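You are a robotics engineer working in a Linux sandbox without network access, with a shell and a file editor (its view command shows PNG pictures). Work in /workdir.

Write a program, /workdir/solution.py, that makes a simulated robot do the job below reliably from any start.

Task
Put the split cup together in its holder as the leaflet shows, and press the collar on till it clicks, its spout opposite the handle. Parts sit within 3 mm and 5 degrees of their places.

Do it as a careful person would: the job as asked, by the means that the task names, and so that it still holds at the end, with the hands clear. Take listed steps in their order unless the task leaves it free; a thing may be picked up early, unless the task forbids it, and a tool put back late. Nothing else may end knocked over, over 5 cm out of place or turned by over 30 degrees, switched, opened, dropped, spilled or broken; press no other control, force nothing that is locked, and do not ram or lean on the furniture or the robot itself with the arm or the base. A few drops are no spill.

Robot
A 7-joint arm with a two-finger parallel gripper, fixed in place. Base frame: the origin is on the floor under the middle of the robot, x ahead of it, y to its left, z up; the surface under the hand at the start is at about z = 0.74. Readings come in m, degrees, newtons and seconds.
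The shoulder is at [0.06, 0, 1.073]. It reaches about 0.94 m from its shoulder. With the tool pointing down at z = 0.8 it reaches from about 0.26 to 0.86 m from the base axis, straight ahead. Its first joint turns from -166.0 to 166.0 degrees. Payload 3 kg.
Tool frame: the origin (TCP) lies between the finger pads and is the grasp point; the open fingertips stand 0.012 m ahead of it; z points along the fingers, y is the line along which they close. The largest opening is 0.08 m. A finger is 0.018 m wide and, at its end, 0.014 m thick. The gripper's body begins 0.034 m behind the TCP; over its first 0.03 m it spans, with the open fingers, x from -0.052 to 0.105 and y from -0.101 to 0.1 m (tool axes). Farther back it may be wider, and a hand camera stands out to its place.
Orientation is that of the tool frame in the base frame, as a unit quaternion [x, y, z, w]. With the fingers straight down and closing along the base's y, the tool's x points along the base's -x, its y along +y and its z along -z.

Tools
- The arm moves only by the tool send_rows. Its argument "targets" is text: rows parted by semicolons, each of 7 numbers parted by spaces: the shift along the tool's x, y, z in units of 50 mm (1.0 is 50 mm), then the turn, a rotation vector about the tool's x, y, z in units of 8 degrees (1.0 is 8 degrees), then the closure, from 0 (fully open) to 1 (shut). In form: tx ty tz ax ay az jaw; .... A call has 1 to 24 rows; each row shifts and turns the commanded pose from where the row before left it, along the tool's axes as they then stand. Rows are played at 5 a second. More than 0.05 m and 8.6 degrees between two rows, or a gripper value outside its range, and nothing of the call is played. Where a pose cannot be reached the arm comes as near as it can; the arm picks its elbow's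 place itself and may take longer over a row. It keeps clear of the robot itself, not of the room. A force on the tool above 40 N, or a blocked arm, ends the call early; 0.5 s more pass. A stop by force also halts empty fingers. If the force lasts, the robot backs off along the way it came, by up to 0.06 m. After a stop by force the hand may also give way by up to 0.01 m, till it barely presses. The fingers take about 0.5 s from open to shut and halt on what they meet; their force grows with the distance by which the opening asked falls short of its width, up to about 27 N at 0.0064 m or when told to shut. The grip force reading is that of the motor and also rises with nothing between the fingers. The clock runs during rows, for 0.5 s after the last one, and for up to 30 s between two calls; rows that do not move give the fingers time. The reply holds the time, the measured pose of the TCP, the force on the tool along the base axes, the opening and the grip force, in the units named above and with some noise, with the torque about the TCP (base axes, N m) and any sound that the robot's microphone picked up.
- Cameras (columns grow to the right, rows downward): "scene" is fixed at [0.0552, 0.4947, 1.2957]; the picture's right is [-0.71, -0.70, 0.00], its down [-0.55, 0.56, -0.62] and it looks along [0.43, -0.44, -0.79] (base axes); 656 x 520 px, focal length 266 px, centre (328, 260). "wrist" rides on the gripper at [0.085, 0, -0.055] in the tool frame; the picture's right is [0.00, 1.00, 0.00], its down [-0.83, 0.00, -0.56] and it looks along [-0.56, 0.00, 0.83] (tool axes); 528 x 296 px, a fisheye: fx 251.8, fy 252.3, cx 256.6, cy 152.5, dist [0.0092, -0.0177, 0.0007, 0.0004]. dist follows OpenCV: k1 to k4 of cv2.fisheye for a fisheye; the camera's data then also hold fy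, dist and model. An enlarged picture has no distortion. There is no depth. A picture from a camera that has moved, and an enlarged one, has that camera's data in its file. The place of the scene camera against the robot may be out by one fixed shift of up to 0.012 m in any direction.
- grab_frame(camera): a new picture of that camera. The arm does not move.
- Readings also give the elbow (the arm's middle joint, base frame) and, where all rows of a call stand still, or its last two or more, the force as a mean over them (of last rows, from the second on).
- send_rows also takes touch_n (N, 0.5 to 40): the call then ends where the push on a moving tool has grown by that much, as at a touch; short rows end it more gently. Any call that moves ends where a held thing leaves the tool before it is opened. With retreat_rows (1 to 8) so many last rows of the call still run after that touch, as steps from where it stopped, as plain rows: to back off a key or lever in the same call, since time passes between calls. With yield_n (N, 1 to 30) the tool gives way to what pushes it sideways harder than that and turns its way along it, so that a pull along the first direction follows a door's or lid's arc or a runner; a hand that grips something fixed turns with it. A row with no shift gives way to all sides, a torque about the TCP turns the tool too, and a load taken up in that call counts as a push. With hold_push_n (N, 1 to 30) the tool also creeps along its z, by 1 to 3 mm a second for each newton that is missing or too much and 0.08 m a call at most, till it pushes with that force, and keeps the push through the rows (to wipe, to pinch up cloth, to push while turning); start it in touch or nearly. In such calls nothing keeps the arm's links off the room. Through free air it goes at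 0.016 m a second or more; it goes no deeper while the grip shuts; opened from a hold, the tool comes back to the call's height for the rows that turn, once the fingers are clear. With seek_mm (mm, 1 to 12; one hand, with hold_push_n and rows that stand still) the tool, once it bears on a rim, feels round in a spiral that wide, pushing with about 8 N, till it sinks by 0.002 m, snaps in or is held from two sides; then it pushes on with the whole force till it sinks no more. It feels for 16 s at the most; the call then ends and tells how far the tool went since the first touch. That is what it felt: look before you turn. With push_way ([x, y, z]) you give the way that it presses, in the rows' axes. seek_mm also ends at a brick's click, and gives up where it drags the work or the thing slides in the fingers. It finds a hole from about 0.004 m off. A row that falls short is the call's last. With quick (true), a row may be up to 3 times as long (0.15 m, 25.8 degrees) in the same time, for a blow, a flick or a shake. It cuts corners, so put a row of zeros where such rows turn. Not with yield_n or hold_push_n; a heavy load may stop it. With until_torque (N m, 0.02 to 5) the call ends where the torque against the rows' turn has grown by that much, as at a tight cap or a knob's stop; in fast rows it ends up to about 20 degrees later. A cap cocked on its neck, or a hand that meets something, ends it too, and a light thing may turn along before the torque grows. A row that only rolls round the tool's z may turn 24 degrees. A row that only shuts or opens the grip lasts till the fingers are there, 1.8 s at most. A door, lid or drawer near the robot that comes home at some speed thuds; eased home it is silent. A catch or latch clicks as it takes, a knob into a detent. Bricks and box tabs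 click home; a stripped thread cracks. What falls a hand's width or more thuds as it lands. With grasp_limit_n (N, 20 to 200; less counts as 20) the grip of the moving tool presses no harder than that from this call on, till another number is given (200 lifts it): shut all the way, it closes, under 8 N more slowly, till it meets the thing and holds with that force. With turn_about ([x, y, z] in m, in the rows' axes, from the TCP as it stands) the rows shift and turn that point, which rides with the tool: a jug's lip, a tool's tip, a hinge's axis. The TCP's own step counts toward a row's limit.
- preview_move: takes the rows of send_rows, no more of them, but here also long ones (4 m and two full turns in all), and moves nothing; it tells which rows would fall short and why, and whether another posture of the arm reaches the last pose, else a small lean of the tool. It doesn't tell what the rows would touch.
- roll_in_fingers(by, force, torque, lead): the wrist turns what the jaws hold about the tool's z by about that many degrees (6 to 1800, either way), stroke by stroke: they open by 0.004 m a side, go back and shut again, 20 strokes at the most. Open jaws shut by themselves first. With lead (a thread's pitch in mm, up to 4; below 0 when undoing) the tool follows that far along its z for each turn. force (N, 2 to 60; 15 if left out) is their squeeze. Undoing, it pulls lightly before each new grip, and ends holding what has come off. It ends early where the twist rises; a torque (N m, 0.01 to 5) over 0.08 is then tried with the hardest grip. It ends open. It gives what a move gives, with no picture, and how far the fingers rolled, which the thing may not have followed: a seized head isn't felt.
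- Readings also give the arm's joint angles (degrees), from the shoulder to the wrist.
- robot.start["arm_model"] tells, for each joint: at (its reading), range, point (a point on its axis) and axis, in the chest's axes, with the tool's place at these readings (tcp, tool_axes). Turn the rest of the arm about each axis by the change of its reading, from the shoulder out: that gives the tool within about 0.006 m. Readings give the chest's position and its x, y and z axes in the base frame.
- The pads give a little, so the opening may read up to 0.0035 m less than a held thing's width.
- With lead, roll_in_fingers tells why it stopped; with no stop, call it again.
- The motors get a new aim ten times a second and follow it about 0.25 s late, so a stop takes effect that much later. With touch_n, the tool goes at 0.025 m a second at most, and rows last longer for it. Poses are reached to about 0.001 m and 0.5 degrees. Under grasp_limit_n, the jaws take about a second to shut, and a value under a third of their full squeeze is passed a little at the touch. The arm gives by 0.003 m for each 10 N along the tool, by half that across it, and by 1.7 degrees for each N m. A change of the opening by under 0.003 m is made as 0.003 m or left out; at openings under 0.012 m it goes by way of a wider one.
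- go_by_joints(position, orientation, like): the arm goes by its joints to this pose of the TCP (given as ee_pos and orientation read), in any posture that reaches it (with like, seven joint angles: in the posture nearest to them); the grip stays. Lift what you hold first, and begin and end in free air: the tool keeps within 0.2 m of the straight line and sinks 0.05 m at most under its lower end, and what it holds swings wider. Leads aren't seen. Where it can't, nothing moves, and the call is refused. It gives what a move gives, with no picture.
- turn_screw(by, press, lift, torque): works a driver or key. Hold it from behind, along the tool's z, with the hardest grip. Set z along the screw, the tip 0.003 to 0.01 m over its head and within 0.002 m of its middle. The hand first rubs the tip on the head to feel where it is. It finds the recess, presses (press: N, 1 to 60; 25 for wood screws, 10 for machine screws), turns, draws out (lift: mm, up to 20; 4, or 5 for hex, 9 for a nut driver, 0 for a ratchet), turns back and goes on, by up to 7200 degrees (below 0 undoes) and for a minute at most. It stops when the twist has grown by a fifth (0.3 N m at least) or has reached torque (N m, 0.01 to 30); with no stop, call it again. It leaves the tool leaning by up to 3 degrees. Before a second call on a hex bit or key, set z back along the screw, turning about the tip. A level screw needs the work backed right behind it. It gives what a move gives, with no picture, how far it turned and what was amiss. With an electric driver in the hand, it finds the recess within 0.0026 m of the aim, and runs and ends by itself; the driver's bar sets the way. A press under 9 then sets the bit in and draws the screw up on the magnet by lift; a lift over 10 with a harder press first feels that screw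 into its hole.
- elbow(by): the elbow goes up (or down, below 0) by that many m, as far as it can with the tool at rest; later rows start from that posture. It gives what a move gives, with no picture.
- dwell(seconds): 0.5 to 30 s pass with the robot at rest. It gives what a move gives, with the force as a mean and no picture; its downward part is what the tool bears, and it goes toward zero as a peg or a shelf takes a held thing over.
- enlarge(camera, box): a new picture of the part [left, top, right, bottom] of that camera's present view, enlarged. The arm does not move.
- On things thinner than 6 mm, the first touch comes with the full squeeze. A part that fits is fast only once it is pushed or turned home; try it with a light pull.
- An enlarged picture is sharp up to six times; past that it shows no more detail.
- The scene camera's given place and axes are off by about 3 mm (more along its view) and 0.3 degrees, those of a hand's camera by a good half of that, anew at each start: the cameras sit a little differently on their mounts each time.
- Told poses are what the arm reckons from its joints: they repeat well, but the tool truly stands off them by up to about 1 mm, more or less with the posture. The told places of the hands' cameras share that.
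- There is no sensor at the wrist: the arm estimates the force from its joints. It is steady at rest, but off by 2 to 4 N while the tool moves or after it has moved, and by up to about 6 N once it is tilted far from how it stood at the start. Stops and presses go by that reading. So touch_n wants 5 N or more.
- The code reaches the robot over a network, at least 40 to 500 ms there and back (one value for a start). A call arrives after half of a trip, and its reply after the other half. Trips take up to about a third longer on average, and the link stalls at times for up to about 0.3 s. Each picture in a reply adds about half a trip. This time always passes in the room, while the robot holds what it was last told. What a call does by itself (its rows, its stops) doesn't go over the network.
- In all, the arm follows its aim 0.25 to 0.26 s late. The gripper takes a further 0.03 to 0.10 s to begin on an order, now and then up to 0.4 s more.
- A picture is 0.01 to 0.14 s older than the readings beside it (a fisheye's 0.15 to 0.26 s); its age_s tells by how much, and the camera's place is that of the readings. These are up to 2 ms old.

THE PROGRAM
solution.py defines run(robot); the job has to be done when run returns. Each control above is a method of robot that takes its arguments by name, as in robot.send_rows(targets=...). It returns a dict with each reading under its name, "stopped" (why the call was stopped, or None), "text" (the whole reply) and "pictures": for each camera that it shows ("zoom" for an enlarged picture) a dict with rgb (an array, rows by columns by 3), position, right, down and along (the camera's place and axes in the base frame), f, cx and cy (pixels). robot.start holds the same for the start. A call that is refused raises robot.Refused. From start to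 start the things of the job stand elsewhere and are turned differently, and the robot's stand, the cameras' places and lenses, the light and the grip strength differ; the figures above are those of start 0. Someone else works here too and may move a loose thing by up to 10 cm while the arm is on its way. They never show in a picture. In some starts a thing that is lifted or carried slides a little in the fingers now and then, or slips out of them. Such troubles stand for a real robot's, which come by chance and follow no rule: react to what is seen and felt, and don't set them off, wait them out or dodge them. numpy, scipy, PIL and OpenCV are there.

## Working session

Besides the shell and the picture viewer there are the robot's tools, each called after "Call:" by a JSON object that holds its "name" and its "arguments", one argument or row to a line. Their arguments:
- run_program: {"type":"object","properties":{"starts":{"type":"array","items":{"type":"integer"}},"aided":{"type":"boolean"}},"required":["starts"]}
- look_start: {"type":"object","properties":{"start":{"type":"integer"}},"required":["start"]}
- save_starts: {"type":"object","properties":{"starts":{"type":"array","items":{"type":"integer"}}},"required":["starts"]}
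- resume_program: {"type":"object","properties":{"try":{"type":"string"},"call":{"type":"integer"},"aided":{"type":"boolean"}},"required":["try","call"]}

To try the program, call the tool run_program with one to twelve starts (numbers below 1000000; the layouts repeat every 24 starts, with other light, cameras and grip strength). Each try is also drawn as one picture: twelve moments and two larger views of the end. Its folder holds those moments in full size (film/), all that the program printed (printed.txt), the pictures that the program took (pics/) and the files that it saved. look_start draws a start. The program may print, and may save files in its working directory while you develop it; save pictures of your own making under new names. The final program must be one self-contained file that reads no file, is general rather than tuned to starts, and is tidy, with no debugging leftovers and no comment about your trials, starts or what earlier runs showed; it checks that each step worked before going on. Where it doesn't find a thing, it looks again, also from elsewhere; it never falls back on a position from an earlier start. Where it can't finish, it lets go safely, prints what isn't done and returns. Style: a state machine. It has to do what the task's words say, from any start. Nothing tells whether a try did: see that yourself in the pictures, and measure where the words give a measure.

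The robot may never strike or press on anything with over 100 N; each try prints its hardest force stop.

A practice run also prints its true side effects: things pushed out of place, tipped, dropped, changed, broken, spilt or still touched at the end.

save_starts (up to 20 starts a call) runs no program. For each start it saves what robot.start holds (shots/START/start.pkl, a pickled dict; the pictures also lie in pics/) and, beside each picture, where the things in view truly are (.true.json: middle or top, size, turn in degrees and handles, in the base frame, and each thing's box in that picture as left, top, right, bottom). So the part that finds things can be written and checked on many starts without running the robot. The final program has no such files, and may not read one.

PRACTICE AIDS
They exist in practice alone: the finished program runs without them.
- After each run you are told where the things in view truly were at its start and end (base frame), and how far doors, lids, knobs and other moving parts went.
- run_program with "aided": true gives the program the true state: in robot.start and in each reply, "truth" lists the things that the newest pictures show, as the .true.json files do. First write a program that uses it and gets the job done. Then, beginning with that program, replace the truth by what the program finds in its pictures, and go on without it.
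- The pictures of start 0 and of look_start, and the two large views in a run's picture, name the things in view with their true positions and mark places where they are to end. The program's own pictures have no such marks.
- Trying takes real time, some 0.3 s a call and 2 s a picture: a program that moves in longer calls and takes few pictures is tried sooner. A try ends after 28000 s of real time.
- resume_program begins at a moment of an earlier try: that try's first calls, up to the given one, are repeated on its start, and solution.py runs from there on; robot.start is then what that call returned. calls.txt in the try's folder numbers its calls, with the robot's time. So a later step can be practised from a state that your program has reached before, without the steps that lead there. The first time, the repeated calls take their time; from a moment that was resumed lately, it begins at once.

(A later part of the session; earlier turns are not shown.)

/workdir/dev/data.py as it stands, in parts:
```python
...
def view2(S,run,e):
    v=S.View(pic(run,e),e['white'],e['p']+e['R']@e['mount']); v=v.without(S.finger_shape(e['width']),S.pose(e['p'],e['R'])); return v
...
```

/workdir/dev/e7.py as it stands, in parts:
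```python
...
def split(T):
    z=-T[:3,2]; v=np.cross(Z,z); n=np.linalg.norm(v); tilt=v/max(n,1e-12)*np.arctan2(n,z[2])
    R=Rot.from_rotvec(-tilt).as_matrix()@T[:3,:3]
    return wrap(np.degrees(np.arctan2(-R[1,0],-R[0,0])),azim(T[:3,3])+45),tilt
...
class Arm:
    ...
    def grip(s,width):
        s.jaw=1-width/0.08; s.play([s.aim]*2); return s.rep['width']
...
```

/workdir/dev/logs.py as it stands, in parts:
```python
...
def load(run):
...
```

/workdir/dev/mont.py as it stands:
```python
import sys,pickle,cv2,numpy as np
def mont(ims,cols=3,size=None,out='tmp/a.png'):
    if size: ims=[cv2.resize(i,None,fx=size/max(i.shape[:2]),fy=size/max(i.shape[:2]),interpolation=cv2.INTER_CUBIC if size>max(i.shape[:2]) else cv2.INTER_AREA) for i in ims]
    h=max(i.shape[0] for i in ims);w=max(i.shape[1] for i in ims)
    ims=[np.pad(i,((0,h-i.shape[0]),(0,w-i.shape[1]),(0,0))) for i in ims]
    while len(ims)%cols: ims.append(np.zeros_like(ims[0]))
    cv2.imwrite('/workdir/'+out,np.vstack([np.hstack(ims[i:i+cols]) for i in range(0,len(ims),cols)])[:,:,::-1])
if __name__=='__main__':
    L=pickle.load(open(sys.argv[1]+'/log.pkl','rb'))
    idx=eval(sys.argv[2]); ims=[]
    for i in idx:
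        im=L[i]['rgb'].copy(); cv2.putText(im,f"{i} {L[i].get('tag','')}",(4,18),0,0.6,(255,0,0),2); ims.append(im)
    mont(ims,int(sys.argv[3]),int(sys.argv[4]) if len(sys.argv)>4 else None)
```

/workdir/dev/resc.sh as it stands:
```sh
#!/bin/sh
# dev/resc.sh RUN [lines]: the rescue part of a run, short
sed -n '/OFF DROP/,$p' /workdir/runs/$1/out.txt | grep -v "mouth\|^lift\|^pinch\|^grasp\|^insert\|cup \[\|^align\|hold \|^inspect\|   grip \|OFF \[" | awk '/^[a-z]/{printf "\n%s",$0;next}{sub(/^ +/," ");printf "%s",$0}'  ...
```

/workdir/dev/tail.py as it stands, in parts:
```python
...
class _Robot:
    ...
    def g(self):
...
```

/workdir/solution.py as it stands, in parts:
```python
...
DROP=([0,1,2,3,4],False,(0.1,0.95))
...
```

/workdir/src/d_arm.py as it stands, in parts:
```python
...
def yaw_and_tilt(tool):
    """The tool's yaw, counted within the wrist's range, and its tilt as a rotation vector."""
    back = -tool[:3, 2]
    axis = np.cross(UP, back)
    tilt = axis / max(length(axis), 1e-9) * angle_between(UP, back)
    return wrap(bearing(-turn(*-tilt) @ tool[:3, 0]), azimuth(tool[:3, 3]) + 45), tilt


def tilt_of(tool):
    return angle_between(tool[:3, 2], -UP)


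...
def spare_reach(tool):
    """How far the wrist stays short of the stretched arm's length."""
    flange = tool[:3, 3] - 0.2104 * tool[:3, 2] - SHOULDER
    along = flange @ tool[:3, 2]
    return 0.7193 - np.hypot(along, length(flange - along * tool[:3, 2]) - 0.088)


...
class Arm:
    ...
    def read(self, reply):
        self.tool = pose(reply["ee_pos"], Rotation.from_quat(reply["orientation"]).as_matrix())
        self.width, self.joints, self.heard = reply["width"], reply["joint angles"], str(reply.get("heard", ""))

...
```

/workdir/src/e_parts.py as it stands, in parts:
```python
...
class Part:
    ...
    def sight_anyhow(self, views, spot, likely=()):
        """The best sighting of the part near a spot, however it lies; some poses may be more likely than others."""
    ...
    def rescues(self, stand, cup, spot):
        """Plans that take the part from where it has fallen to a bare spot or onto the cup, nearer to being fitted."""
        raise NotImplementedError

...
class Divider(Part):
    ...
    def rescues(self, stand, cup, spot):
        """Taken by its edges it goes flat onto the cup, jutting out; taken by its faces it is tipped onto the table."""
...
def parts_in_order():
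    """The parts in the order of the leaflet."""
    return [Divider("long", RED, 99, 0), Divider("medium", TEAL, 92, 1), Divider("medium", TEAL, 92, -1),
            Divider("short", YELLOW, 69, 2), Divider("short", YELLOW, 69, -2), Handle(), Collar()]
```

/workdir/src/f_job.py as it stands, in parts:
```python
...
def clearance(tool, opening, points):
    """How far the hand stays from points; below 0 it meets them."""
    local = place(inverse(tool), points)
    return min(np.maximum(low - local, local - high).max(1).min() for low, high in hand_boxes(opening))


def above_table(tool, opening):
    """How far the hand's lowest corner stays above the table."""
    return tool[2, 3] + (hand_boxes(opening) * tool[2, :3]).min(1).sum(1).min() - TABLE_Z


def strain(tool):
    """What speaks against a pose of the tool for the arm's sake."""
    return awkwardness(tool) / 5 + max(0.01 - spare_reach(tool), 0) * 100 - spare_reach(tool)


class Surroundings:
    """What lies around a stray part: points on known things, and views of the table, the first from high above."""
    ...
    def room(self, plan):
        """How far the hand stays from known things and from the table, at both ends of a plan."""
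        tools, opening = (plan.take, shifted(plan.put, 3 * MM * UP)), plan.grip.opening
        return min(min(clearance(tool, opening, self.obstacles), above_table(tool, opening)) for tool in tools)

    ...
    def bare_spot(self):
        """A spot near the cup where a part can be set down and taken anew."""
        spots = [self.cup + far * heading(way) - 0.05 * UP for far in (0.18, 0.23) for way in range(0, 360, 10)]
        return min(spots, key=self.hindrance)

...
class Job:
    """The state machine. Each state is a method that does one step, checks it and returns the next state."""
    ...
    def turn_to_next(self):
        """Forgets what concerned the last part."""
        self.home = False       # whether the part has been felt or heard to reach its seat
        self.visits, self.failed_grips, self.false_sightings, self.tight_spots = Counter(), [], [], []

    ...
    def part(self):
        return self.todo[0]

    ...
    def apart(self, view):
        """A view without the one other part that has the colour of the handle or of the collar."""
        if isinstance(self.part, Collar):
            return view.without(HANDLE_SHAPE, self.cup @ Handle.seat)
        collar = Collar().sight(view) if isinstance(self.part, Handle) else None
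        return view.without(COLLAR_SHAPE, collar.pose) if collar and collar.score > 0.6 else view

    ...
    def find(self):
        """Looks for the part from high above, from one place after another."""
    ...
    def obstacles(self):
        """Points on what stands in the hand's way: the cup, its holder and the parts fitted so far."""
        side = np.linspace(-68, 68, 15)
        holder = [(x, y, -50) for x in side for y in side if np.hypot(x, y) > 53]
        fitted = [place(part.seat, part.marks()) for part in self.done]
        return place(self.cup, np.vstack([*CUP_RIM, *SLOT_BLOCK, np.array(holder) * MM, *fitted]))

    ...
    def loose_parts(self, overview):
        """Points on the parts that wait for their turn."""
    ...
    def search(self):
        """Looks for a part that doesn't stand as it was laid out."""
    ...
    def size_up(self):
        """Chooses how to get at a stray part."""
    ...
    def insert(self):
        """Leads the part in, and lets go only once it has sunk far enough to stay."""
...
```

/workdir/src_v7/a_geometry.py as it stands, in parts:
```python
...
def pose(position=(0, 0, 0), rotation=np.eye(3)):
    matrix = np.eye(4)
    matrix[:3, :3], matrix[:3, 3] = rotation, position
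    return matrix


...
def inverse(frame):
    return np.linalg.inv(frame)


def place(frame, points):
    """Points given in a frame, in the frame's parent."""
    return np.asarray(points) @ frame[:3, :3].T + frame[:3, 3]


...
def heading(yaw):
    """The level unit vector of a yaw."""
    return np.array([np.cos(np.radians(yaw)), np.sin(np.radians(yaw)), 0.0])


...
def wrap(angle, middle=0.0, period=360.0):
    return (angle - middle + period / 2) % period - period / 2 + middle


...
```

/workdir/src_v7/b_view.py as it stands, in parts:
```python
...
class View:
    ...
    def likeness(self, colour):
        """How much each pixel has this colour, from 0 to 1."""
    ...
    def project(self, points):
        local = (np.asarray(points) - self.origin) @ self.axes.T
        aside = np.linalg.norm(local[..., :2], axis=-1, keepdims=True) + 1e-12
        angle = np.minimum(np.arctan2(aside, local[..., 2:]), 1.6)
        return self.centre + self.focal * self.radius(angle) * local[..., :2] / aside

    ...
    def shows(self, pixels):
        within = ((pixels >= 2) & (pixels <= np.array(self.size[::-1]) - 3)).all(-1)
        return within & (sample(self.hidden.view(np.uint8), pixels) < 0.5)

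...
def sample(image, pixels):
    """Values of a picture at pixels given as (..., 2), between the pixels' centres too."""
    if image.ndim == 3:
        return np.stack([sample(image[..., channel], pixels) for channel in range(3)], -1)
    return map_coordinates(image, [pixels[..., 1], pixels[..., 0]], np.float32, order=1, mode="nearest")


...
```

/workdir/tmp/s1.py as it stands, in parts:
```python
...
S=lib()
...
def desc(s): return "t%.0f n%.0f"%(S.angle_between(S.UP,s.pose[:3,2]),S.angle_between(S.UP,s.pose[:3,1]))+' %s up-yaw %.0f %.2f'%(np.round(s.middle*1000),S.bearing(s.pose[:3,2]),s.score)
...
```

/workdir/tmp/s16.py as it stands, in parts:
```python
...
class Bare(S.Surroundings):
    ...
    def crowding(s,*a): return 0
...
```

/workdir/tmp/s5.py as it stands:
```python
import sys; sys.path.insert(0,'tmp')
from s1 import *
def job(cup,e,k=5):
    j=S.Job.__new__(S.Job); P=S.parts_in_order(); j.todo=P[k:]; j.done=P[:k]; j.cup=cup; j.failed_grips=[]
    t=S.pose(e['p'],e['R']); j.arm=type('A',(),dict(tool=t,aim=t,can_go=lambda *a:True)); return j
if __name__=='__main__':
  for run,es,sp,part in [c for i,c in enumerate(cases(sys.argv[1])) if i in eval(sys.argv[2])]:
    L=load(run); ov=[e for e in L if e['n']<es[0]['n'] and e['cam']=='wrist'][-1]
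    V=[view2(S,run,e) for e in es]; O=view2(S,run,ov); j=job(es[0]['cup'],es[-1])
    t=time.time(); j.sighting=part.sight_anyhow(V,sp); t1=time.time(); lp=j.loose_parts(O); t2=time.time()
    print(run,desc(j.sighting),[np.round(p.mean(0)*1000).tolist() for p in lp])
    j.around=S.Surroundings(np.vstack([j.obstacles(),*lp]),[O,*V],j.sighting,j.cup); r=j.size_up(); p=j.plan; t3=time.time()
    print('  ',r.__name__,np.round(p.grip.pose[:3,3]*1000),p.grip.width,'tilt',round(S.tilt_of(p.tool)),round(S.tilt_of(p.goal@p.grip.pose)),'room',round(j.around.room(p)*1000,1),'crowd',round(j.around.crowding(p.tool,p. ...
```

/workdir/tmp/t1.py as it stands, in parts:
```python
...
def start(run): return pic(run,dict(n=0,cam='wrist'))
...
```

```bash
cd /workdir && grep -A1 "^approach" runs/079_start37/out.txt | grep sight | head -7; dev/resc.sh 079_start37 14 | cut -c1-170;  grep -A1 "^approach" runs/079_start26/out.txt | grep sight | head -6; dev/resc.sh 079_start26 14 | cut -c1-170; dev/resc.sh 079_start25 40 | cut -c1-170; sed -n '/^find collar/,$p' runs/079_start25/out.txt | cut -c1-150 | head -70
```

```text
   sight t0 n90 [64.0, 734.0, 775.0] 145.0 0.75
   sight t0 n90 [-10.0, 628.0, 777.0] 145.0 0.87
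   sight t1 n89 [27.0, 681.0, 777.0] 145.0 0.87
   sight t0 n90 [45.0, 707.0, 776.0] -35.0 0.85
   sight t0 n90 [7.0, 655.0, 775.0] 145.0 0.91
   sight t0 n90 [372.0, 600.0, 756.0] 9.0 0.98
   sight t0 n90 [373.0, 600.0, 757.0] 9.0 0.97
 OFF DROP short 4 7
recover short #97 t164
search short #99 t166 sight t76 n164 [105, 775, 752] -60 0.9
size_up short #107 t185 plan [0, 10, 29] w 0.058 tilt 16 goal [216, 725, 810]
salvage short #108 t185 touch [0.7, 0.3, -30.9] [1.3, -0.9, 1.4]
back_off short #112 t201
search short #115 t205 sight t77 n164 [106, 775, 752] -60 0.86
size_up short #124 t222 plan [0, 10, 29] w 0.058 tilt 16 goal [216, 725, 810]
find short #125 t222 sight t0 n90 [12, 652, 783] 143 0.66
approach short #127 t230 sight t0 n90 [7, 655, 775] 145 0.91
search short #148 t264 sight t77 n16 [105, 775, 752] 120 0.89
size_up short #156 t281 Q [58.3, 61.7, 47.8, 62.2, -43.3, 72.5, -84.6] plan [0, 10, 29] w 0.058 tilt 16 goal [216, 726, 810]
salvage short #157 t281 Q [58.3, 61.7, 47.8, 62.2, -43.3, 72.5, -84.6] touch [-0.2, -0.2, -30.6] [-1.4, -0.3, 2.6]
back_off short #161 t298

   sight t0 n90 [530.0, 613.0, 775.0] 163.0 0.77
   sight t0 n90 [492.0, 492.0, 775.0] 163.0 0.89
   sight t0 n90 [511.0, 553.0, 776.0] 163.0 0.9
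   sight t0 n90 [521.0, 583.0, 775.0] 163.0 0.87
   sight t0 n90 [502.0, 522.0, 775.0] 163.0 0.71
   sight t0 n90 [616.0, 281.0, 757.0] 174.0 0.98
 OFF DROP short 17 23
recover short #100 t166
search short #103 t168 sight t95 n166 [593, 523, 751] 81 0.89
size_up short #111 t185 Q [11.2, 55.6, 47.7, 74.5, -41.4, 67.6, -82.6] plan [-20, 10, 29] w 0.058 tilt 14 goal [666, 430, 810]
salvage short #112 t185 Q [11.2, 55.6, 47.7, 74.5, -41.4, 67.6, -82.6] touch [0.2, -0.9, -28.3] [-0.7, 0.3, -0.5]
back_off short #116 t201
search short #119 t205 sight t95 n14 [593, 523, 751] -99 0.89
size_up short #128 t221 Q [11.4, 55.1, 46.9, 74.9, -40.3, 66.8, -82.7] plan [-20, 10, 29] w 0.058 tilt 14 goal [666, 430, 810]
find short #129 t221 Q [11.4, 55.1, 46.9, 74.9, -40.3, 66.8, -82.7] sight t1 n89 [500, 522, 783] 163 0.88
approach short #131 t229 sight t0 n90 [502, 522, 775] 163 0.71
find short #152 t262 Q [2.5, 56.8, 47.9, 75.5, -42.7, 65.9, -81.5]
search short #152 t262 Q [2.5, 56.8, 47.9, 75.5, -42.7, 65.9, -81.5] sight t95 n15 [593, 523, 751] -99 0.88
size_up short #160 t279 Q [8.1, 59, 53.9, 73.8, -47.5, 70.1, -80.4] plan [-20, 10, 29] w 0.058 tilt 15 goal [667, 430, 810]
salvage short #161 t279 Q [8.1, 59, 53.9, 73.8, -47.5, 70.1, -80.4] touch [0.5, -0.6, -28.2] [0.2, -0.5, 0.2]

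 OFF DROP short 4 9
recover short #97 t138
search short #100 t141 sight t89 n177 [100, 817, 742] 111 0.83
size_up short #108 t156 plan [-20, 10, 29] w 0.058 tilt 13 goal [217, 776, 810]
find short #109 t156 sight t1 n89 [17, 777, 783] 170 0.78
approach short #111 t163 sight t0 n90 [18, 776, 775] 171 0.85
search short #132 t191 sight t87 n3 [100, 817, 741] -69 0.88
size_up short #140 t206 plan [-20, 10, 29] w 0.058 tilt 13 goal [217, 776, 810]
drag short #141 t206 touch [-0.3, 0.9, -4.2] [0.3, -1.5, 1.5]
search short #148 t232 sight t88 n178 [101, 660, 741] 109 0.89
size_up short #157 t247 plan [0, 10, 29] w 0.058 tilt 0 goal [217, 776, 810]
salvage short #158 t247 touch [-0.4, 0.3, -4.6] [0.1, -0.9, 0.4]
set_down short #164 t268
scoop short #171 t283
stand_up short #176 t295 Q [32.2, 69.7, 55.4, 81.6, -23.2, 35.3, -152.3]
find handle #197 t321 sight t0 n90 [328, 604, 756] 173 0.88
approach handle #199 t325 sight t0 n90 [328, 603, 757] 172 0.97
back_off handle #204 t337
find handle #207 t341 sight t0 n90 [389, 578, 756] -179 0.88
approach handle #210 t345 sight t0 n90 [389, 577, 757] -179 0.98
push_home handle #240 t385 touch [1.3, -1.9, -9.1] [0.2, -2.1, -0.2]
find collar #245 t394 sight t0 n90 [383, 772, 751] -176 0.88
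approach collar #247 t399 sight t0 n90 [383, 771, 752] -176 0.93
search collar #356 t528 sight t6 n84 [199, 782, 817] 7 0.76
size_up collar #364 t543 plan [10, -54, 25] w 0.003 tilt 6 goal [299, 632, 740]
salvage collar #365 t543
set_down collar #371 t570
search collar #378 t584 sight t0 n90 [296, 634, 753] 2 0.93
approach collar #387 t601 sight t1 n90 [296, 633, 752] 3 0.94
press collar #411 t645 touch [-0.8, -0.3, -9.7] [-0.5, 1.2, 0.3] HEARD snap [-3.1, -10.2, 21.7]
finish  #422 t664Done: thes and the handle are in their seats, and the collar has clicked.END t665 calls 423

find collar #245 t394
   sight t0 n90 [383.0, 772.0, 751.0] -176.0 0.88
approach collar #247 t399
   sight t0 n90 [383.0, 771.0, 752.0] -176.0 0.93
   grip [-10.0, 54.0, 25.0] -170.0 lean 0.0
grasp collar #249 t402
pinch collar #251 t409
   hold [0.4, 0.1, 0.4, 0.1, -0.3, 0.0] w 0.0034 sup 0.92 ov 11.4
lift collar #253 t410
   hold [0.2, 0.6, 0.8, -0.2, -0.1, -0.2] w 0.0034 sup 0.98 ov 11.5
align collar #256 t413
   hold [-0.0, 0.7, 0.8, -0.0, -0.1, -0.1] w 0.0034 sup 0.97 ov 11.7
insert collar #260 t421
   mouth [-0.3, -1.4, 3.6]  [12.8, -2.9, 0.1]
   mouth [-0.5, -1.2, 3.0]  [12.8, -2.7, 0.1]
   mouth [-0.3, -1.4, 3.1]  [12.8, -2.9, 0.1]
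   mouth [0.2, -0.9, 2.8]  [12.8, -2.9, 0.1]
   mouth [-0.8, -0.4, 2.9]  [12.8, -2.9, 0.1]
   mouth [-0.0, 0.2, -2.8]  [12.0, -2.7, -0.1]
align collar #272 t435
   hold [-0.0, 0.6, 0.9, -0.4, 0.4, -0.1] w 0.0034 sup 0.96 ov 11.6
insert collar #276 t437
   mouth [-0.7, -1.0, 2.6]  [12.1, -2.7, 0.1]
   mouth [-0.5, -0.9, 3.3]  [12.2, -2.7, 0.1]
   mouth [0.6, -0.2, -3.0]  [11.8, -2.5, 0.1]
align collar #282 t446
   hold [-0.3, 0.6, 0.8, -0.3, 0.8, -0.2] w 0.0034 sup 0.96 ov 11.6
insert collar #288 t451
   mouth [0.3, -0.9, 3.1]  [12.3, -2.7, -0.0]
   mouth [0.5, -0.1, -3.1]  [11.7, -2.4, -0.0]
align collar #292 t458
   hold [-0.5, 0.5, 0.9, -0.6, 1.3, -0.3] w 0.0034 sup 0.94 ov 11.5
insert collar #296 t460
   mouth [-1.5, -0.5, 3.3]  [11.9, -2.7, -0.1]
   mouth [-0.7, -1.4, 3.0]  [11.8, -2.7, -0.1]
   mouth [-1.1, -1.1, 3.1]  [12.1, -2.5, -0.1]
   mouth [-0.9, -1.0, 2.8]  [12.0, -2.9, -0.1]
   mouth [-0.3, 0.2, -3.5]  [11.6, -2.7, -0.1]
align collar #306 t473
   hold [-0.5, 0.7, 0.7, -0.6, 1.5, -0.3] w 0.0034 sup 0.94 ov 11.4
insert collar #310 t475
   mouth [-0.5, -0.5, 3.2]  [12.2, -2.6, -0.1]
   mouth [0.3, -0.3, 2.7]  [11.9, -2.9, -0.0]
   mouth [-0.6, 0.0, 2.8]  [12.1, -2.6, -0.0]
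   mouth [-0.5, -0.6, 2.9]  [12.1, -2.6, -0.0]
   mouth [-0.2, -0.3, 2.7]  [12.2, -2.6, -0.0]
   mouth [0.6, 0.7, -3.8]  [11.5, -2.8, -0.0]
align collar #322 t490
   hold [-0.5, 0.4, 0.6, -0.5, 2.2, -0.1] w 0.0034 sup 0.94 ov 11.5
insert collar #328 t494
   mouth [0.3, -1.8, 3.4]  [12.2, -2.7, 0.2]
   mouth [-0.5, -1.5, 3.0]  [12.3, -2.8, 0.1]
   mouth [0.2, -0.9, -4.1]  [11.4, -2.5, -0.1]
align collar #334 t503
   hold [-0.7, 0.5, 0.6, -0.8, 2.3, -0.3] w 0.0034 sup 0.92 ov 11.3
insert collar #338 t505
   mouth [0.7, -0.8, 3.8]  [12.1, -2.8, -0.2]
   mouth [1.0, -0.2, 3.1]  [12.0, -2.6, 0.1]
   mouth [1.2, 0.8, -3.1]  [11.5, -2.4, 0.2]
align collar #344 t514
   hold [-0.9, 0.5, 0.5, -0.8, 2.9, -0.6] w 0.0034 sup 0.94 ov 11.2
insert collar #348 t516
   mouth [-2.0, -1.4, 3.0]  [11.2, -2.6, 0.1]
   mouth [-1.3, -0.7, -4.4]  [11.0, -2.4, 0.1]
inspect collar #353 t526
   cup [205.3, 787.7] 1.93 mount [1.2, 1.2, -3.4]
find collar #356 t528
search collar #356 t528
   sight t6 n84 [199.0, 782.0, 817.0] 7.0 0.76
size_up collar #364 t543
```

```bash
cd /workdir && python3 - <<'E'
import re,glob,collections
D=collections.defaultdict(list)
for f in sorted(glob.glob('runs/0[3-7]*/out.txt')):
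    t=open(f).read(); st=int(re.search(r'start(\d+)',f).group(1))
    i=t.find('find collar')
    if i<0: continue
    t=t[i:]; g=re.findall(r'grip (\[[^\]]*\]) (\S+) lean (\S+)',t); m=re.findall(r'mouth \[[^\]]*\] \S* ?\[([^\]]*)\]',t)
    if not m: continue
    a=[float(x) for x in m[0].split(',')]
    D[st%24].append('%s:%d/%.0f/%.0f'%(f[5:8]+'_'+str(st),t.count('insert collar'),float(g[0][2]),(a[0]**2+a[1]**2)**.5))
for k in sorted(D): print(k,' '.join(D[k]))
E
dev/resc.sh 079_start37 30 | cut -c1-170 | sed -n 14,24p
```

```text
0 037_144:1/0/0 043_0:1/0/0 044_0:1/0/0 046_0:1/0/0 055_0:1/0/0 059_168:1/0/0 076_24:1/0/0
1 042_1:1/0/0 045_1:1/0/13 046_1:1/0/13 048_145:2/0/13 060_169:2/10/15 061_313:1/0/13 074_1:1/0/13 079_25:9/0/13
2 036_122:1/0/0 040_2:1/0/0 043_2:1/0/0 047_2:1/0/0 048_146:1/0/0 055_2:1/0/0 060_170:1/0/0 079_26:1/0/0
3 036_123:1/0/0 040_3:2/0/0 046_3:1/0/0 053_147:2/0/0 057_3:1/0/0 060_171:1/0/0 076_27:1/0/0
4 038_124:1/0/0 044_4:1/0/0 048_148:1/0/0 060_172:1/0/0 061_316:1/0/0 074_4:1/0/0 079_28:1/0/0
5 036_125:1/0/0 044_5:1/0/0 047_5:1/0/0 048_149:1/0/0 060_173:1/0/0
6 036_126:1/0/0 040_6:1/0/0 044_6:1/0/0 047_6:1/0/0 048_150:1/0/0 060_174:1/0/0 076_30:1/0/0 079_30:1/0/0
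7 036_127:1/0/0 039_7:1/0/0 045_7:1/0/0 046_7:1/0/0 048_151:1/0/0 055_7:1/0/0 060_175:1/0/0 076_31:1/0/0
8 036_128:1/0/0 044_8:1/0/0 048_152:1/0/0 060_176:1/0/0 061_176:1/0/0 062_320:1/0/0 066_344:1/0/0 074_8:1/0/0
9 036_129:1/0/0 039_9:1/0/0 044_9:1/0/0 047_9:1/0/0 048_153:1/0/0 060_177:1/0/0 079_33:1/0/0
10 036_130:1/0/0 050_154:1/0/0 055_10:1/0/0 060_178:1/0/0 066_346:1/0/0 070_346:1/0/0 071_346:1/0/0 072_346:1/0/0 075_10:1/0/0 076_34:1/0/0 079_34:1/0/0
11 036_131:1/0/0 039_11:1/0/0 047_11:1/0/0 048_155:1/0/0 060_179:1/0/0 063_11:1/0/0 076_35:1/0/0 079_35:1/0/0
12 036_132:1/0/0 039_12:1/0/0 040_12:1/0/0 047_12:1/0/0 048_156:1/0/0 060_180:1/0/0 063_12:1/0/0
13 037_133:1/0/0 054_13:1/0/0 059_157:1/0/0 079_37:1/0/0
14 037_134:1/0/0 042_14:1/0/0 055_14:1/0/0 059_158:1/0/0 079_38:1/0/0
15 037_135:1/0/0 054_15:1/0/0 059_159:1/0/0 063_15:1/0/0 074_15:1/0/0 079_39:1/0/0
16 037_136:1/2/0 054_16:1/2/0 059_160:1/2/0
17 037_137:1/0/0 054_17:1/0/0 059_161:1/0/0 076_41:1/0/0 079_41:1/0/0
18 037_138:1/0/0 040_18:1/0/0 054_18:1/0/0 059_162:1/0/0 063_18:1/0/0 076_42:1/0/0
19 038_139:1/0/0 054_19:1/0/0 059_163:1/0/0 063_19:1/0/0
20 036_20:1/0/0 038_140:1/0/0 055_20:1/0/0 059_164:1/0/0
21 037_141:1/0/0 054_21:1/0/0 059_165:1/0/0 074_21:1/0/0 076_45:1/0/0
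22 037_142:1/0/0 054_22:1/0/0 059_166:1/0/0 063_22:1/0/0
23 037_143:1/0/0 058_23:1/0/0 059_167:1/0/0
back_off short #161 t298
search short #164 t302 sight t76 n164 [105, 775, 752] -60 0.89
size_up short #173 t318 Q [58.5, 61.6, 47.4, 61.9, -42.9, 72.6, -84.8] plan [0, 10, 29] w 0.058 tilt 16 goal [216, 726, 810]
drag short #174 t318 Q [58.5, 61.6, 47.4, 61.9, -42.9, 72.6, -84.8] touch [0.6, 0.6, -11.6] [1.5, -0.3, 3.3]
search short #180 t347 sight t93 n3 [95, 776, 741] 123 0.87
size_up short #189 t364 Q [57.9, 60.1, 47.2, 65.2, -42.2, 70.9, -84.3] plan [20, 10, 29] w 0.058 tilt 0 goal [216, 726, 810]
drag short #190 t364 Q [57.9, 60.1, 47.2, 65.2, -42.2, 70.9, -84.3] touch [-0.7, 0.9, -4.1] [-1, -1.8, 1.9]
search short #197 t394 sight t90 n3 [106, 625, 741] 158 0.87
size_up short #206 t412 Q [35.6, 37.7, 53.2, 108.5, -37.6, 53.4, -78.5] plan [20, 10, 29] w 0.058 tilt 0 goal [216, 726, 810]
salvage short #207 t412 Q [35.6, 37.7, 53.2, 108.5, -37.6, 53.4, -78.5] touch [0.2, -0.8, -5.1] [-0.4, -2, 1.9]
set_down short #213 t433
```

View /workdir/runs/079_start37/film.png

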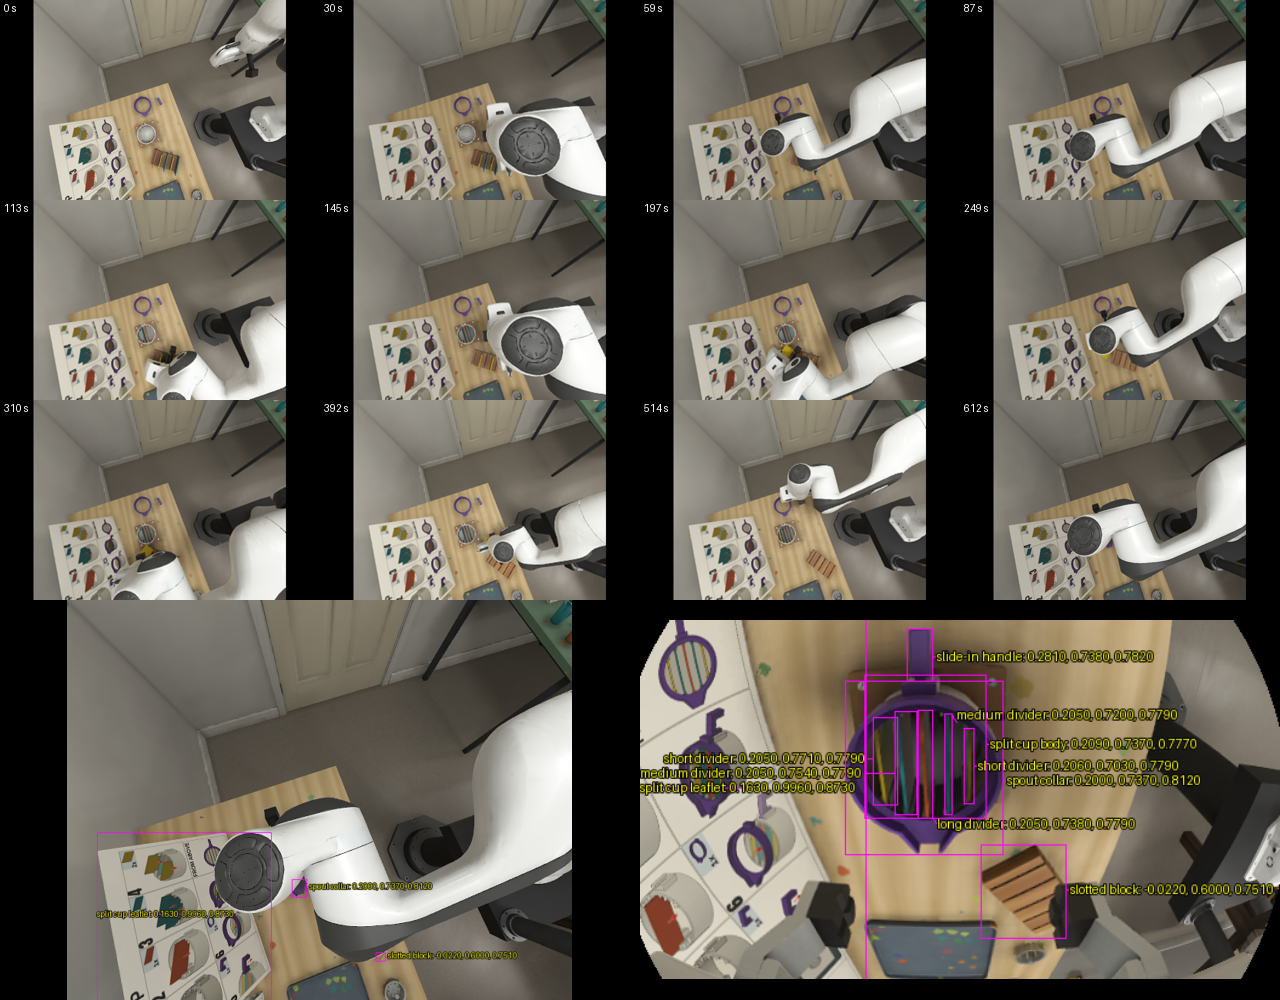

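```bash
cd /workdir && python3 - <<'E'
import sys; sys.path.insert(0,'tmp')
from s1 import *
run='runs/079_start37'; L=load(run)
es=[e for e in L if e['tag'].startswith('search') and e['cam']=='wrist' and 160<e['n']<205]
print([e['n'] for e in es])
ims=[np.uint8(np.clip(view2(S,run,e).rgb,0,255)) for e in es]
mont(ims,2,700)
E
cat dev/data.py | grep -n "def mont" -A8; ls -t tmp/*.png | head -2
```

```text
[181, 200]
tmp/a.png
tmp/collar.png
```

```bash
cd /workdir && python3 - <<'E'
import sys; sys.path.insert(0,'tmp')
from s1 import *
run='runs/079_start37'; L=load(run)
es=[e for e in L if e['tag'].startswith('search') and e['cam']=='wrist']
print([e['n'] for e in es])
ims=[np.uint8(np.clip(view2(S,run,e).rgb,0,255)) for e in es[-4:]]
mont(ims,2,700)
E
```

```text
[124, 145, 181, 200, 219, 238]
```

View /workdir/tmp/a.png

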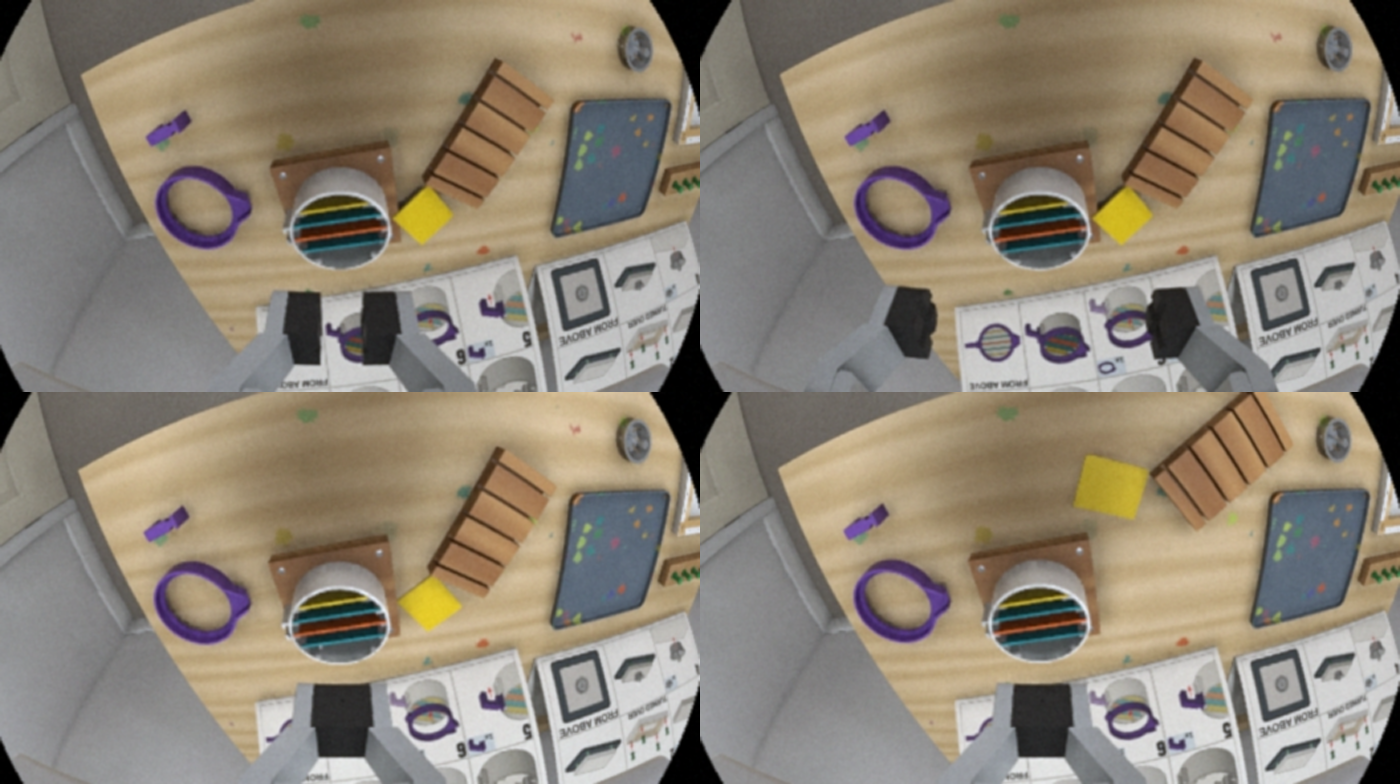

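```bash
cd /workdir; ls runs/079_start37 runs/079_start37/film | head -40; grep -l "^drag" runs/*/out.txt | wc -l; python3 - <<'E'
import sys,glob,re; sys.path.insert(0,'tmp')
for f in sorted(glob.glob('runs/*/out.txt')):
    t=open(f).read()
    if '\ndrag' in t: print(f[5:-8],t.count('\ndrag'),'nat' if 'OFF DROP' not in t else '','Done' if 'Done:' in t else 'FAIL',end=' | ')
E
```

```text
runs/079_start37:
calls.txt
film
film.png
log.pkl
out.txt
pics
printed.txt
solution.py

runs/079_start37/film:
00_0s.png
01_30s.png
02_59s.png
03_87s.png
04_113s.png
05_145s.png
06_197s.png
07_249s.png
08_310s.png
09_392s.png
10_514s.png
11_612s.png
53
039_start11 1  Done | 039_start12 1  Done | 039_start2 1  FAIL | 039_start6 8  FAIL | 039_start7 5  Done | 039_start9 2  Done | 040_start0 1  FAIL | 040_start1 9  FAIL | 040_start12 7  Done | 040_start2 2  Done | 040_start3 3  Done | 040_start4 4  FAIL | 040_start5 2  FAIL | 040_start6 1  Done | 041_start4 1  FAIL | 042_start1 1  Done | 042_start10 3  FAIL | 042_start12 2  FAIL | 042_start2 1  FAIL | 042_start4 1  FAIL | 042_start8 4  FAIL | 043_start6 2  FAIL | 044_start3 8  FAIL | 044_start6 2  Done | 045_start1 3  Done | 045_start10 2  FAIL | 046_start3 1  Done | 048_start148 1 nat Done | 050_start154 2 nat Done | 051_start147 12 nat FAIL | 052_start147 1 nat FAIL | 054_start15 3  Done | 054_start18 2  Done | 054_start21 4  Done | 055_start0 2  Done | 055_start2 1  Done | 055_start3 8  FAIL | 055_start7 1  Done | 057_start3 5  Done | 058_start23 1 nat Done | 060_start174 2 nat Done | 061_start320 1 nat FAIL | 063_start18 1  Done | 066_start346 1 nat Done | 074_start10 11 nat FAIL | 076_start26 16  FAIL | 076_start30 1  Done | 076_start38 1  FAIL | 079_start25 1  Done | 079_start26 1  Done | 079_start28 1  Done | 079_start37 2  Done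 | 079_start38 2  Done | 
```

```bash
cd /workdir && cat > tmp/s23.py <<'E'
# block displacement across each drag
import sys,os; sys.path.insert(0,'tmp')
from s1 import *
import cv2
def top(v,cup,z=.762,cell=.002):
    xs,ys=np.meshgrid(np.arange(-.35,.35,cell)+cup[0,3],np.arange(.35,-.35,-cell)+cup[1,3])
    px=v.project(np.dstack([xs,ys,np.full_like(xs,z)])); return xs,ys,px
def block(v,cup):
    xs,ys,px=top(v,cup); b=(S.sample(v.likeness(S.BROWN),px)*v.shows(px)>.5)
    loc=S.place(S.inverse(cup),np.dstack([xs,ys,xs*0])); b&=~((abs(loc[...,0])<.078)&(abs(loc[...,1])<.078))
    b=cv2.morphologyEx(np.uint8(b),cv2.MORPH_CLOSE,np.ones((7,7))); b=cv2.morphologyEx(b,cv2.MORPH_OPEN,np.ones((9,9)))
    n,l,st,c=cv2.connectedComponentsWithStats(b)
    k=[i for i in range(1,n) if 1200<st[i,4]<4500]
    if not k: return None
    i=min(k,key=lambda i:np.hypot(*(c[i]-175))); m=l==i
    (cx,cy),(w,h),a=cv2.minAreaRect(np.c_[xs[m],ys[m]].astype(np.float32)*1000)
    return np.array([cx,cy,(a+(90 if w<h else 0))%180,max(w,h),min(w,h)])
if __name__=='__main__':
  for f in sorted(glob.glob('runs/*/out.txt')):
    t=open(f).read(); run=f[:-8]
    if '\ndrag' not in t or int(run[5:8])<45: continue
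    import re
    ns=[int(x) for x in re.findall(r'\ndrag [a-z ]* #(\d+)',t)]
    L=[e for e in load(run) if e['cam']=='wrist' and e['tag'][:4] in('sear','find') and e['p'][2]>.98]
    out=''
    for n in ns:
        a=[e for e in L if e['n']<n]; b=[e for e in L if e['n']>n]
        if not a or not b: continue
        A,B=(block(view2(S,run,e),e['cup']) for e in (a[-1],b[0]))
        out+=' ?' if A is None or B is None else ' %.0f/%.0f'%(np.hypot(*(A-B)[:2]),S.wrap(B[2]-A[2],0,180))
    print(run[5:],out, None if A is None else np.round(A[3:]))
E
python3 tmp/s23.py
```

```text
045_start1  31/-0 1/0 1/-0 [160.  85.]
045_start10  ? ? None
046_start3  ? None
048_start148  ? None
050_start154  None
051_start147  ? ? ? ? ? ? ? ? ? ? ? None
052_start147  None
054_start15  0/0 0/-1 1/0 [100.  76.]
054_start18  ? 2/2 [96. 79.]
054_start21  ? 1/-0 2/2 1/-0 [174.  83.]
055_start0  27/0 1/-1 [172.  87.]
055_start2  ? None
055_start3  ? 2/-0 4/-1 7/-0 3/0 0/0 1/0 5/-0 [171.  93.]
055_start7  32/79 [148.  94.]
057_start3  24/-0 1/-0 4/0 5/-0 1/-1 [168.  88.]
058_start23  [168.  88.]
060_start174  25/-0 1/-1 [162.  83.]
061_start320  0/-0 [169.  85.]
063_start18  2/-4 [96. 78.]
066_start346  ? None
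074_start10  ? 3/1 1/-0 0/0 0/0 0/0 1/-1 0/0 1/0 1/0 0/-0 [158.  82.]
076_start26  48/-90 0/-0 0/-0 0/-0 1/-0 1/0 0/-0 1/0 1/0 0/-0 0/-0 1/0 1/-1 1/-0 2/1 1/-0 [166.  80.]
076_start30  ? [115.  82.]
076_start38  35/-3 [96. 81.]
079_start25  13/-5 [106.  84.]
079_start26  48/89 [80. 70.]
079_start28  ? None
079_start37  0/-0 2/1 [153.  87.]
079_start38  7/-2 ? [94. 81.]
```

```bash
cd /workdir && cat tmp/s16.py | head -40; cat > tmp/s24.py <<'E'
# replays size_up / way_out on stored searches that were followed by a drag
import sys,os,re; sys.path.insert(0,'tmp')
from s1 import *
import cv2
from multiprocessing import Pool
class FakeArm: pass
def build(run,n):
    L=load(run); i=max(k for k,e in enumerate(L) if e['n']<n and e['tag'].startswith('search') and e['cam']=='zoom')
    es=L[i-2:i+1]; ov=[e for e in L[:i] if e['cam']=='wrist'][-1]
    j=S.Job.__new__(S.Job); j.cup=es[0]['cup']; j.arm=FakeArm(); j.arm.tool=j.arm.aim=S.pose(es[2]['p'],es[2]['R']); j.arm.can_go=lambda *a:True
    P=S.parts_in_order(); name=es[0]['tag'][7:]; part=[p for p in P if p.name==name][0]
    j.todo=[part]+[p for p in P[5:] if p is not part and (name!='collar')]; j.done=[p for p in P[:5] if p is not part]; j.turn_to_next()
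    yaw=[S.yaw_and_tilt(S.pose(e['p'],e['R']))[0] for e in es]; sp=np.mean([e['p']+.02*S.heading(y) for e,y in zip(es,yaw)],0); sp[2]=S.BLOCK_Z
    V=[j.apart(view2(S,run,e)) for e in es]; O=view2(S,run,ov)
    j.sighting=part.sight_anyhow(V,sp); part.astray=True
    j.around=S.Surroundings(np.vstack([j.obstacles(),*j.loose_parts(O)]),[O,*V],j.sighting,j.cup)
    return j,O
def todo(pat):
    out=[]
    for f in sorted(glob.glob('runs/*/out.txt')):
        t=open(f).read(); run=f[:-8]
        if re.search(pat,run): out+=[(run,int(x)) for x in re.findall(r'\ndrag [a-z ]* #(\d+)',t)[:2]]
    return out
if __name__=='__main__':
    j,O=build('runs/079_start37',190); print(desc(j.sighting)); print(j.size_up().__name__, j.around.room(j.plan), S.spare_reach(j.plan.take), S.tilt_of(j.plan.take),S.yaw_and_tilt(j.plan.take)[0])
    A=j.around
    for p in j.part.rescues(j.sighting.pose,j.cup,A.bare_spot()):
        if S.tilt_of(p.take)<70 and p.grip.width>.05: print(np.round(p.grip.pose[:3,3]*1000),'tilt %.0f yaw %.0f clr %.1f/%.1f tab %.1f strain %.1f/%.1f crowd %.2f spare %.0f'%(S.tilt_of(p.take),S.yaw_and_tilt(p.take)[0],1000*S.clearance(p.take,.07,A.obstacles),1000*S.clearance(p.put,.07,A.obstacles),1000*S.above_table(p.take,.07),S.strain(p.take),S.strain(p.put),A.crowding(p.take,.07),1000*S.spare_reach(p.take)))
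E
python3 tmp/s24.py
```

```text
# which plan wins for each way the handle can rest, on a bare table
import sys,json; sys.path.insert(0,'tmp')
from s5 import *
from scipy.spatial import ConvexHull
from multiprocessing import Pool
H=S.Handle()
def rests():
    rng=np.random.default_rng(0); lo,hi=np.vstack(H.shape).min(0),np.vstack(H.shape).max(0)
    p=rng.uniform(lo,hi,(200000,3)); m=np.zeros(len(p),bool)
    for s in H.shape: m|=((p>=s.min(0))&(p<=s.max(0))).all(1)
    com=p[m].mean(0); pts=np.vstack(H.shape); h=ConvexHull(pts); out=[]
    for eq,sim in zip(h.equations,h.simplices):
        n=eq[:3]; face=pts[abs(pts@n+eq[3])<3e-4]; d=-(com@n+eq[3]); u=np.linalg.svd(n[None])[2][1:]
        try: fh=ConvexHull(face@u.T)
        except Exception: continue
        mg=-(fh.equations[:,:2]@(u@com)+fh.equations[:,2]).max()
        if mg>5e-4 and not any(n@o[0]>.995 for o in out): out.append((n,np.degrees(np.arctan2(mg,d))))
    return com,out
com,RESTS=rests()
def settle(R):
    """the rest that a released pose falls into: steepest descent of the centre's height"""
    pts=np.vstack(H.shape)-com; up=R[2].copy(); rng=np.random.default_rng(0)
    for i in range(1500):
        t=up+rng.normal(0,.01,(40,3)); t/=np.linalg.norm(t,axis=1)[:,None]; hts=-(t@pts.T).min(1)
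        if hts.min()<-(pts@up).min(): up=t[hts.argmin()]
    return up
def name(up):
    k=np.argmax(abs(up)); return {(2,1):'FEET',(2,-1):'back',(1,1):'side+',(1,-1):'side-',(0,1):'onT',(0,-1):'onleg'}[(k,int(np.sign(up[k])))]
class Bare(S.Surroundings):
    def __init__(s,ob): s.obstacles=ob
    def crowding(s,*a): return 0
def one(a):
    k,(r,az),yaw=a; n=RESTS[k][0]
    R=S.Rotation.align_vectors([[0,0,-1]],[n])[0].as_matrix()
    spot=S.SHOULDER*(1,1,0)+r*S.heading(az)+S.UP*.758; cup=S.pose(spot+.2*S.heading(az+90)+.05*S.UP)
    stand=S.Rest(H.shape,R,S.TABLE_Z).at(spot,yaw)
    j=job(cup,dict(p=spot+.15*S.UP,R=S.downward((0,0,0),az+100)[:3,:3])); j.around=A=Bare(j.obstacles()); A.bare_spot=lambda:spot
    j.sighting=S.Sighting(S.replace(H.rest),stand,1); j.visits=S.Counter(); j.moves=[]
    nxt=j.size_up(); p=j.plan
    return '%-6s r%.2f yaw%3d -> %-6s %-8s w%.1f tilt %2.0f %2.0f room %5.1f tab %5.1f %5.1f strain %.1f %.1f db %.1f up %.0f'%(name(-n),r,yaw,name(settle(p.goal[:3,:3])),nxt.__name__,p.grip.width*1000,S.tilt_of(p.take),S.tilt_of(p.put),A.room(p)*1000,S.above_table(p.take,p.grip.opening)*1000,S.above_table(p.put,p.grip.opening)*1000,S.strain(p.take),S.strain(p.put),p.grip.drawback,S.angle_between(S.UP,p.goal[:3,2]))
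t77 n164 [105. 775. 752.] up-yaw 32 0.89
salvage -0.002697807511594652 0.02186004753579429 16.174439713924105 121.08843342010312
[ 0. 10. 29.] tilt 16 yaw 121 clr 1.1/-0.0 tab -2.7 strain -0.0/-0.0 crowd 0.24 spare 22
[ 0. 10. 29.] tilt 16 yaw 121 clr 1.1/-0.0 tab -2.7 strain -0.0/-0.1 crowd 0.24 spare 22
[ 0. 10. 29.] tilt 16 yaw 301 clr 1.1/-0.0 tab -2.7 strain 7.2/5.1 crowd 0.24 spare 22
[ 0. 10. 29.] tilt 16 yaw 301 clr 1.1/-0.0 tab -2.7 strain 7.2/-0.1 crowd 0.24 spare 22
[-20.  10.  29.] tilt 16 yaw 121 clr 1.3/-0.0 tab 0.4 strain -0.0/-0.0 crowd 0.67 spare 39
[-20.  10.  29.] tilt 16 yaw 121 clr 1.3/-0.0 tab 0.4 strain -0.0/-0.1 crowd 0.67 spare 39
[-20.  10.  29.] tilt 16 yaw 301 clr 1.3/-0.0 tab 0.4 strain 7.4/4.9 crowd 0.67 spare 39
[-20.  10.  29.] tilt 16 yaw 301 clr 1.3/-0.0 tab 0.4 strain 7.4/-0.1 crowd 0.67 spare 39
[20. 10. 29.] tilt 16 yaw 121 clr 1.1/-0.0 tab -5.7 strain 0.6/0.5 crowd 0.00 spare 4
[20. 10. 29.] tilt 16 yaw 121 clr 1.1/-0.0 tab -5.7 strain 0.6/-0.1 crowd 0.00 spare 4
[20. 10. 29.] tilt 16 yaw 301 clr 1.1/-0.0 tab -5.7 strain 7.7/5.9 crowd 0.00 spare 4
[20. 10. 29.] tilt 16 yaw 301 clr 1.1/-0.0 tab -5.7 strain 7.7/-0.1 crowd 0.00 spare 4
[35.  5. 29.] tilt 50 yaw 116 clr 9.3/-6.2 tab -29.1 strain 16.0/10.9 crowd 0.00 spare -149
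[35.  5. 29.] tilt 50 yaw 116 clr 9.3/-6.4 tab -29.1 strain 16.0/9.8 crowd 0.00 spare -149
[35.  5. 29.] tilt 50 yaw 296 clr 9.3/-6.2 tab -50.3 strain 22.0/16.4 crowd 0.00 spare -149
[35.  5. 29.] tilt 50 yaw 296 clr 9.3/-6.4 tab -50.3 strain 22.0/9.8 crowd 0.00 spare -149
[-35.   5.  29.] tilt 34 yaw 126 clr -21.1/-6.4 tab -8.3 strain -0.1/-0.1 crowd 0.97 spare 130
[-35.   5.  29.] tilt 34 yaw 126 clr -21.1/-6.3 tab -8.3 strain -0.1/-0.2 crowd 0.97 spare 130
[-35.   5.  29.] tilt 34 yaw 306 clr -28.3/-6.4 tab -4.9 strain 8.4/4.6 crowd 0.97 spare 130
[-35.   5.  29.] tilt 34 yaw 306 clr -28.3/-6.3 tab -4.9 strain 8.4/-0.2 crowd 0.97 spare 130
```

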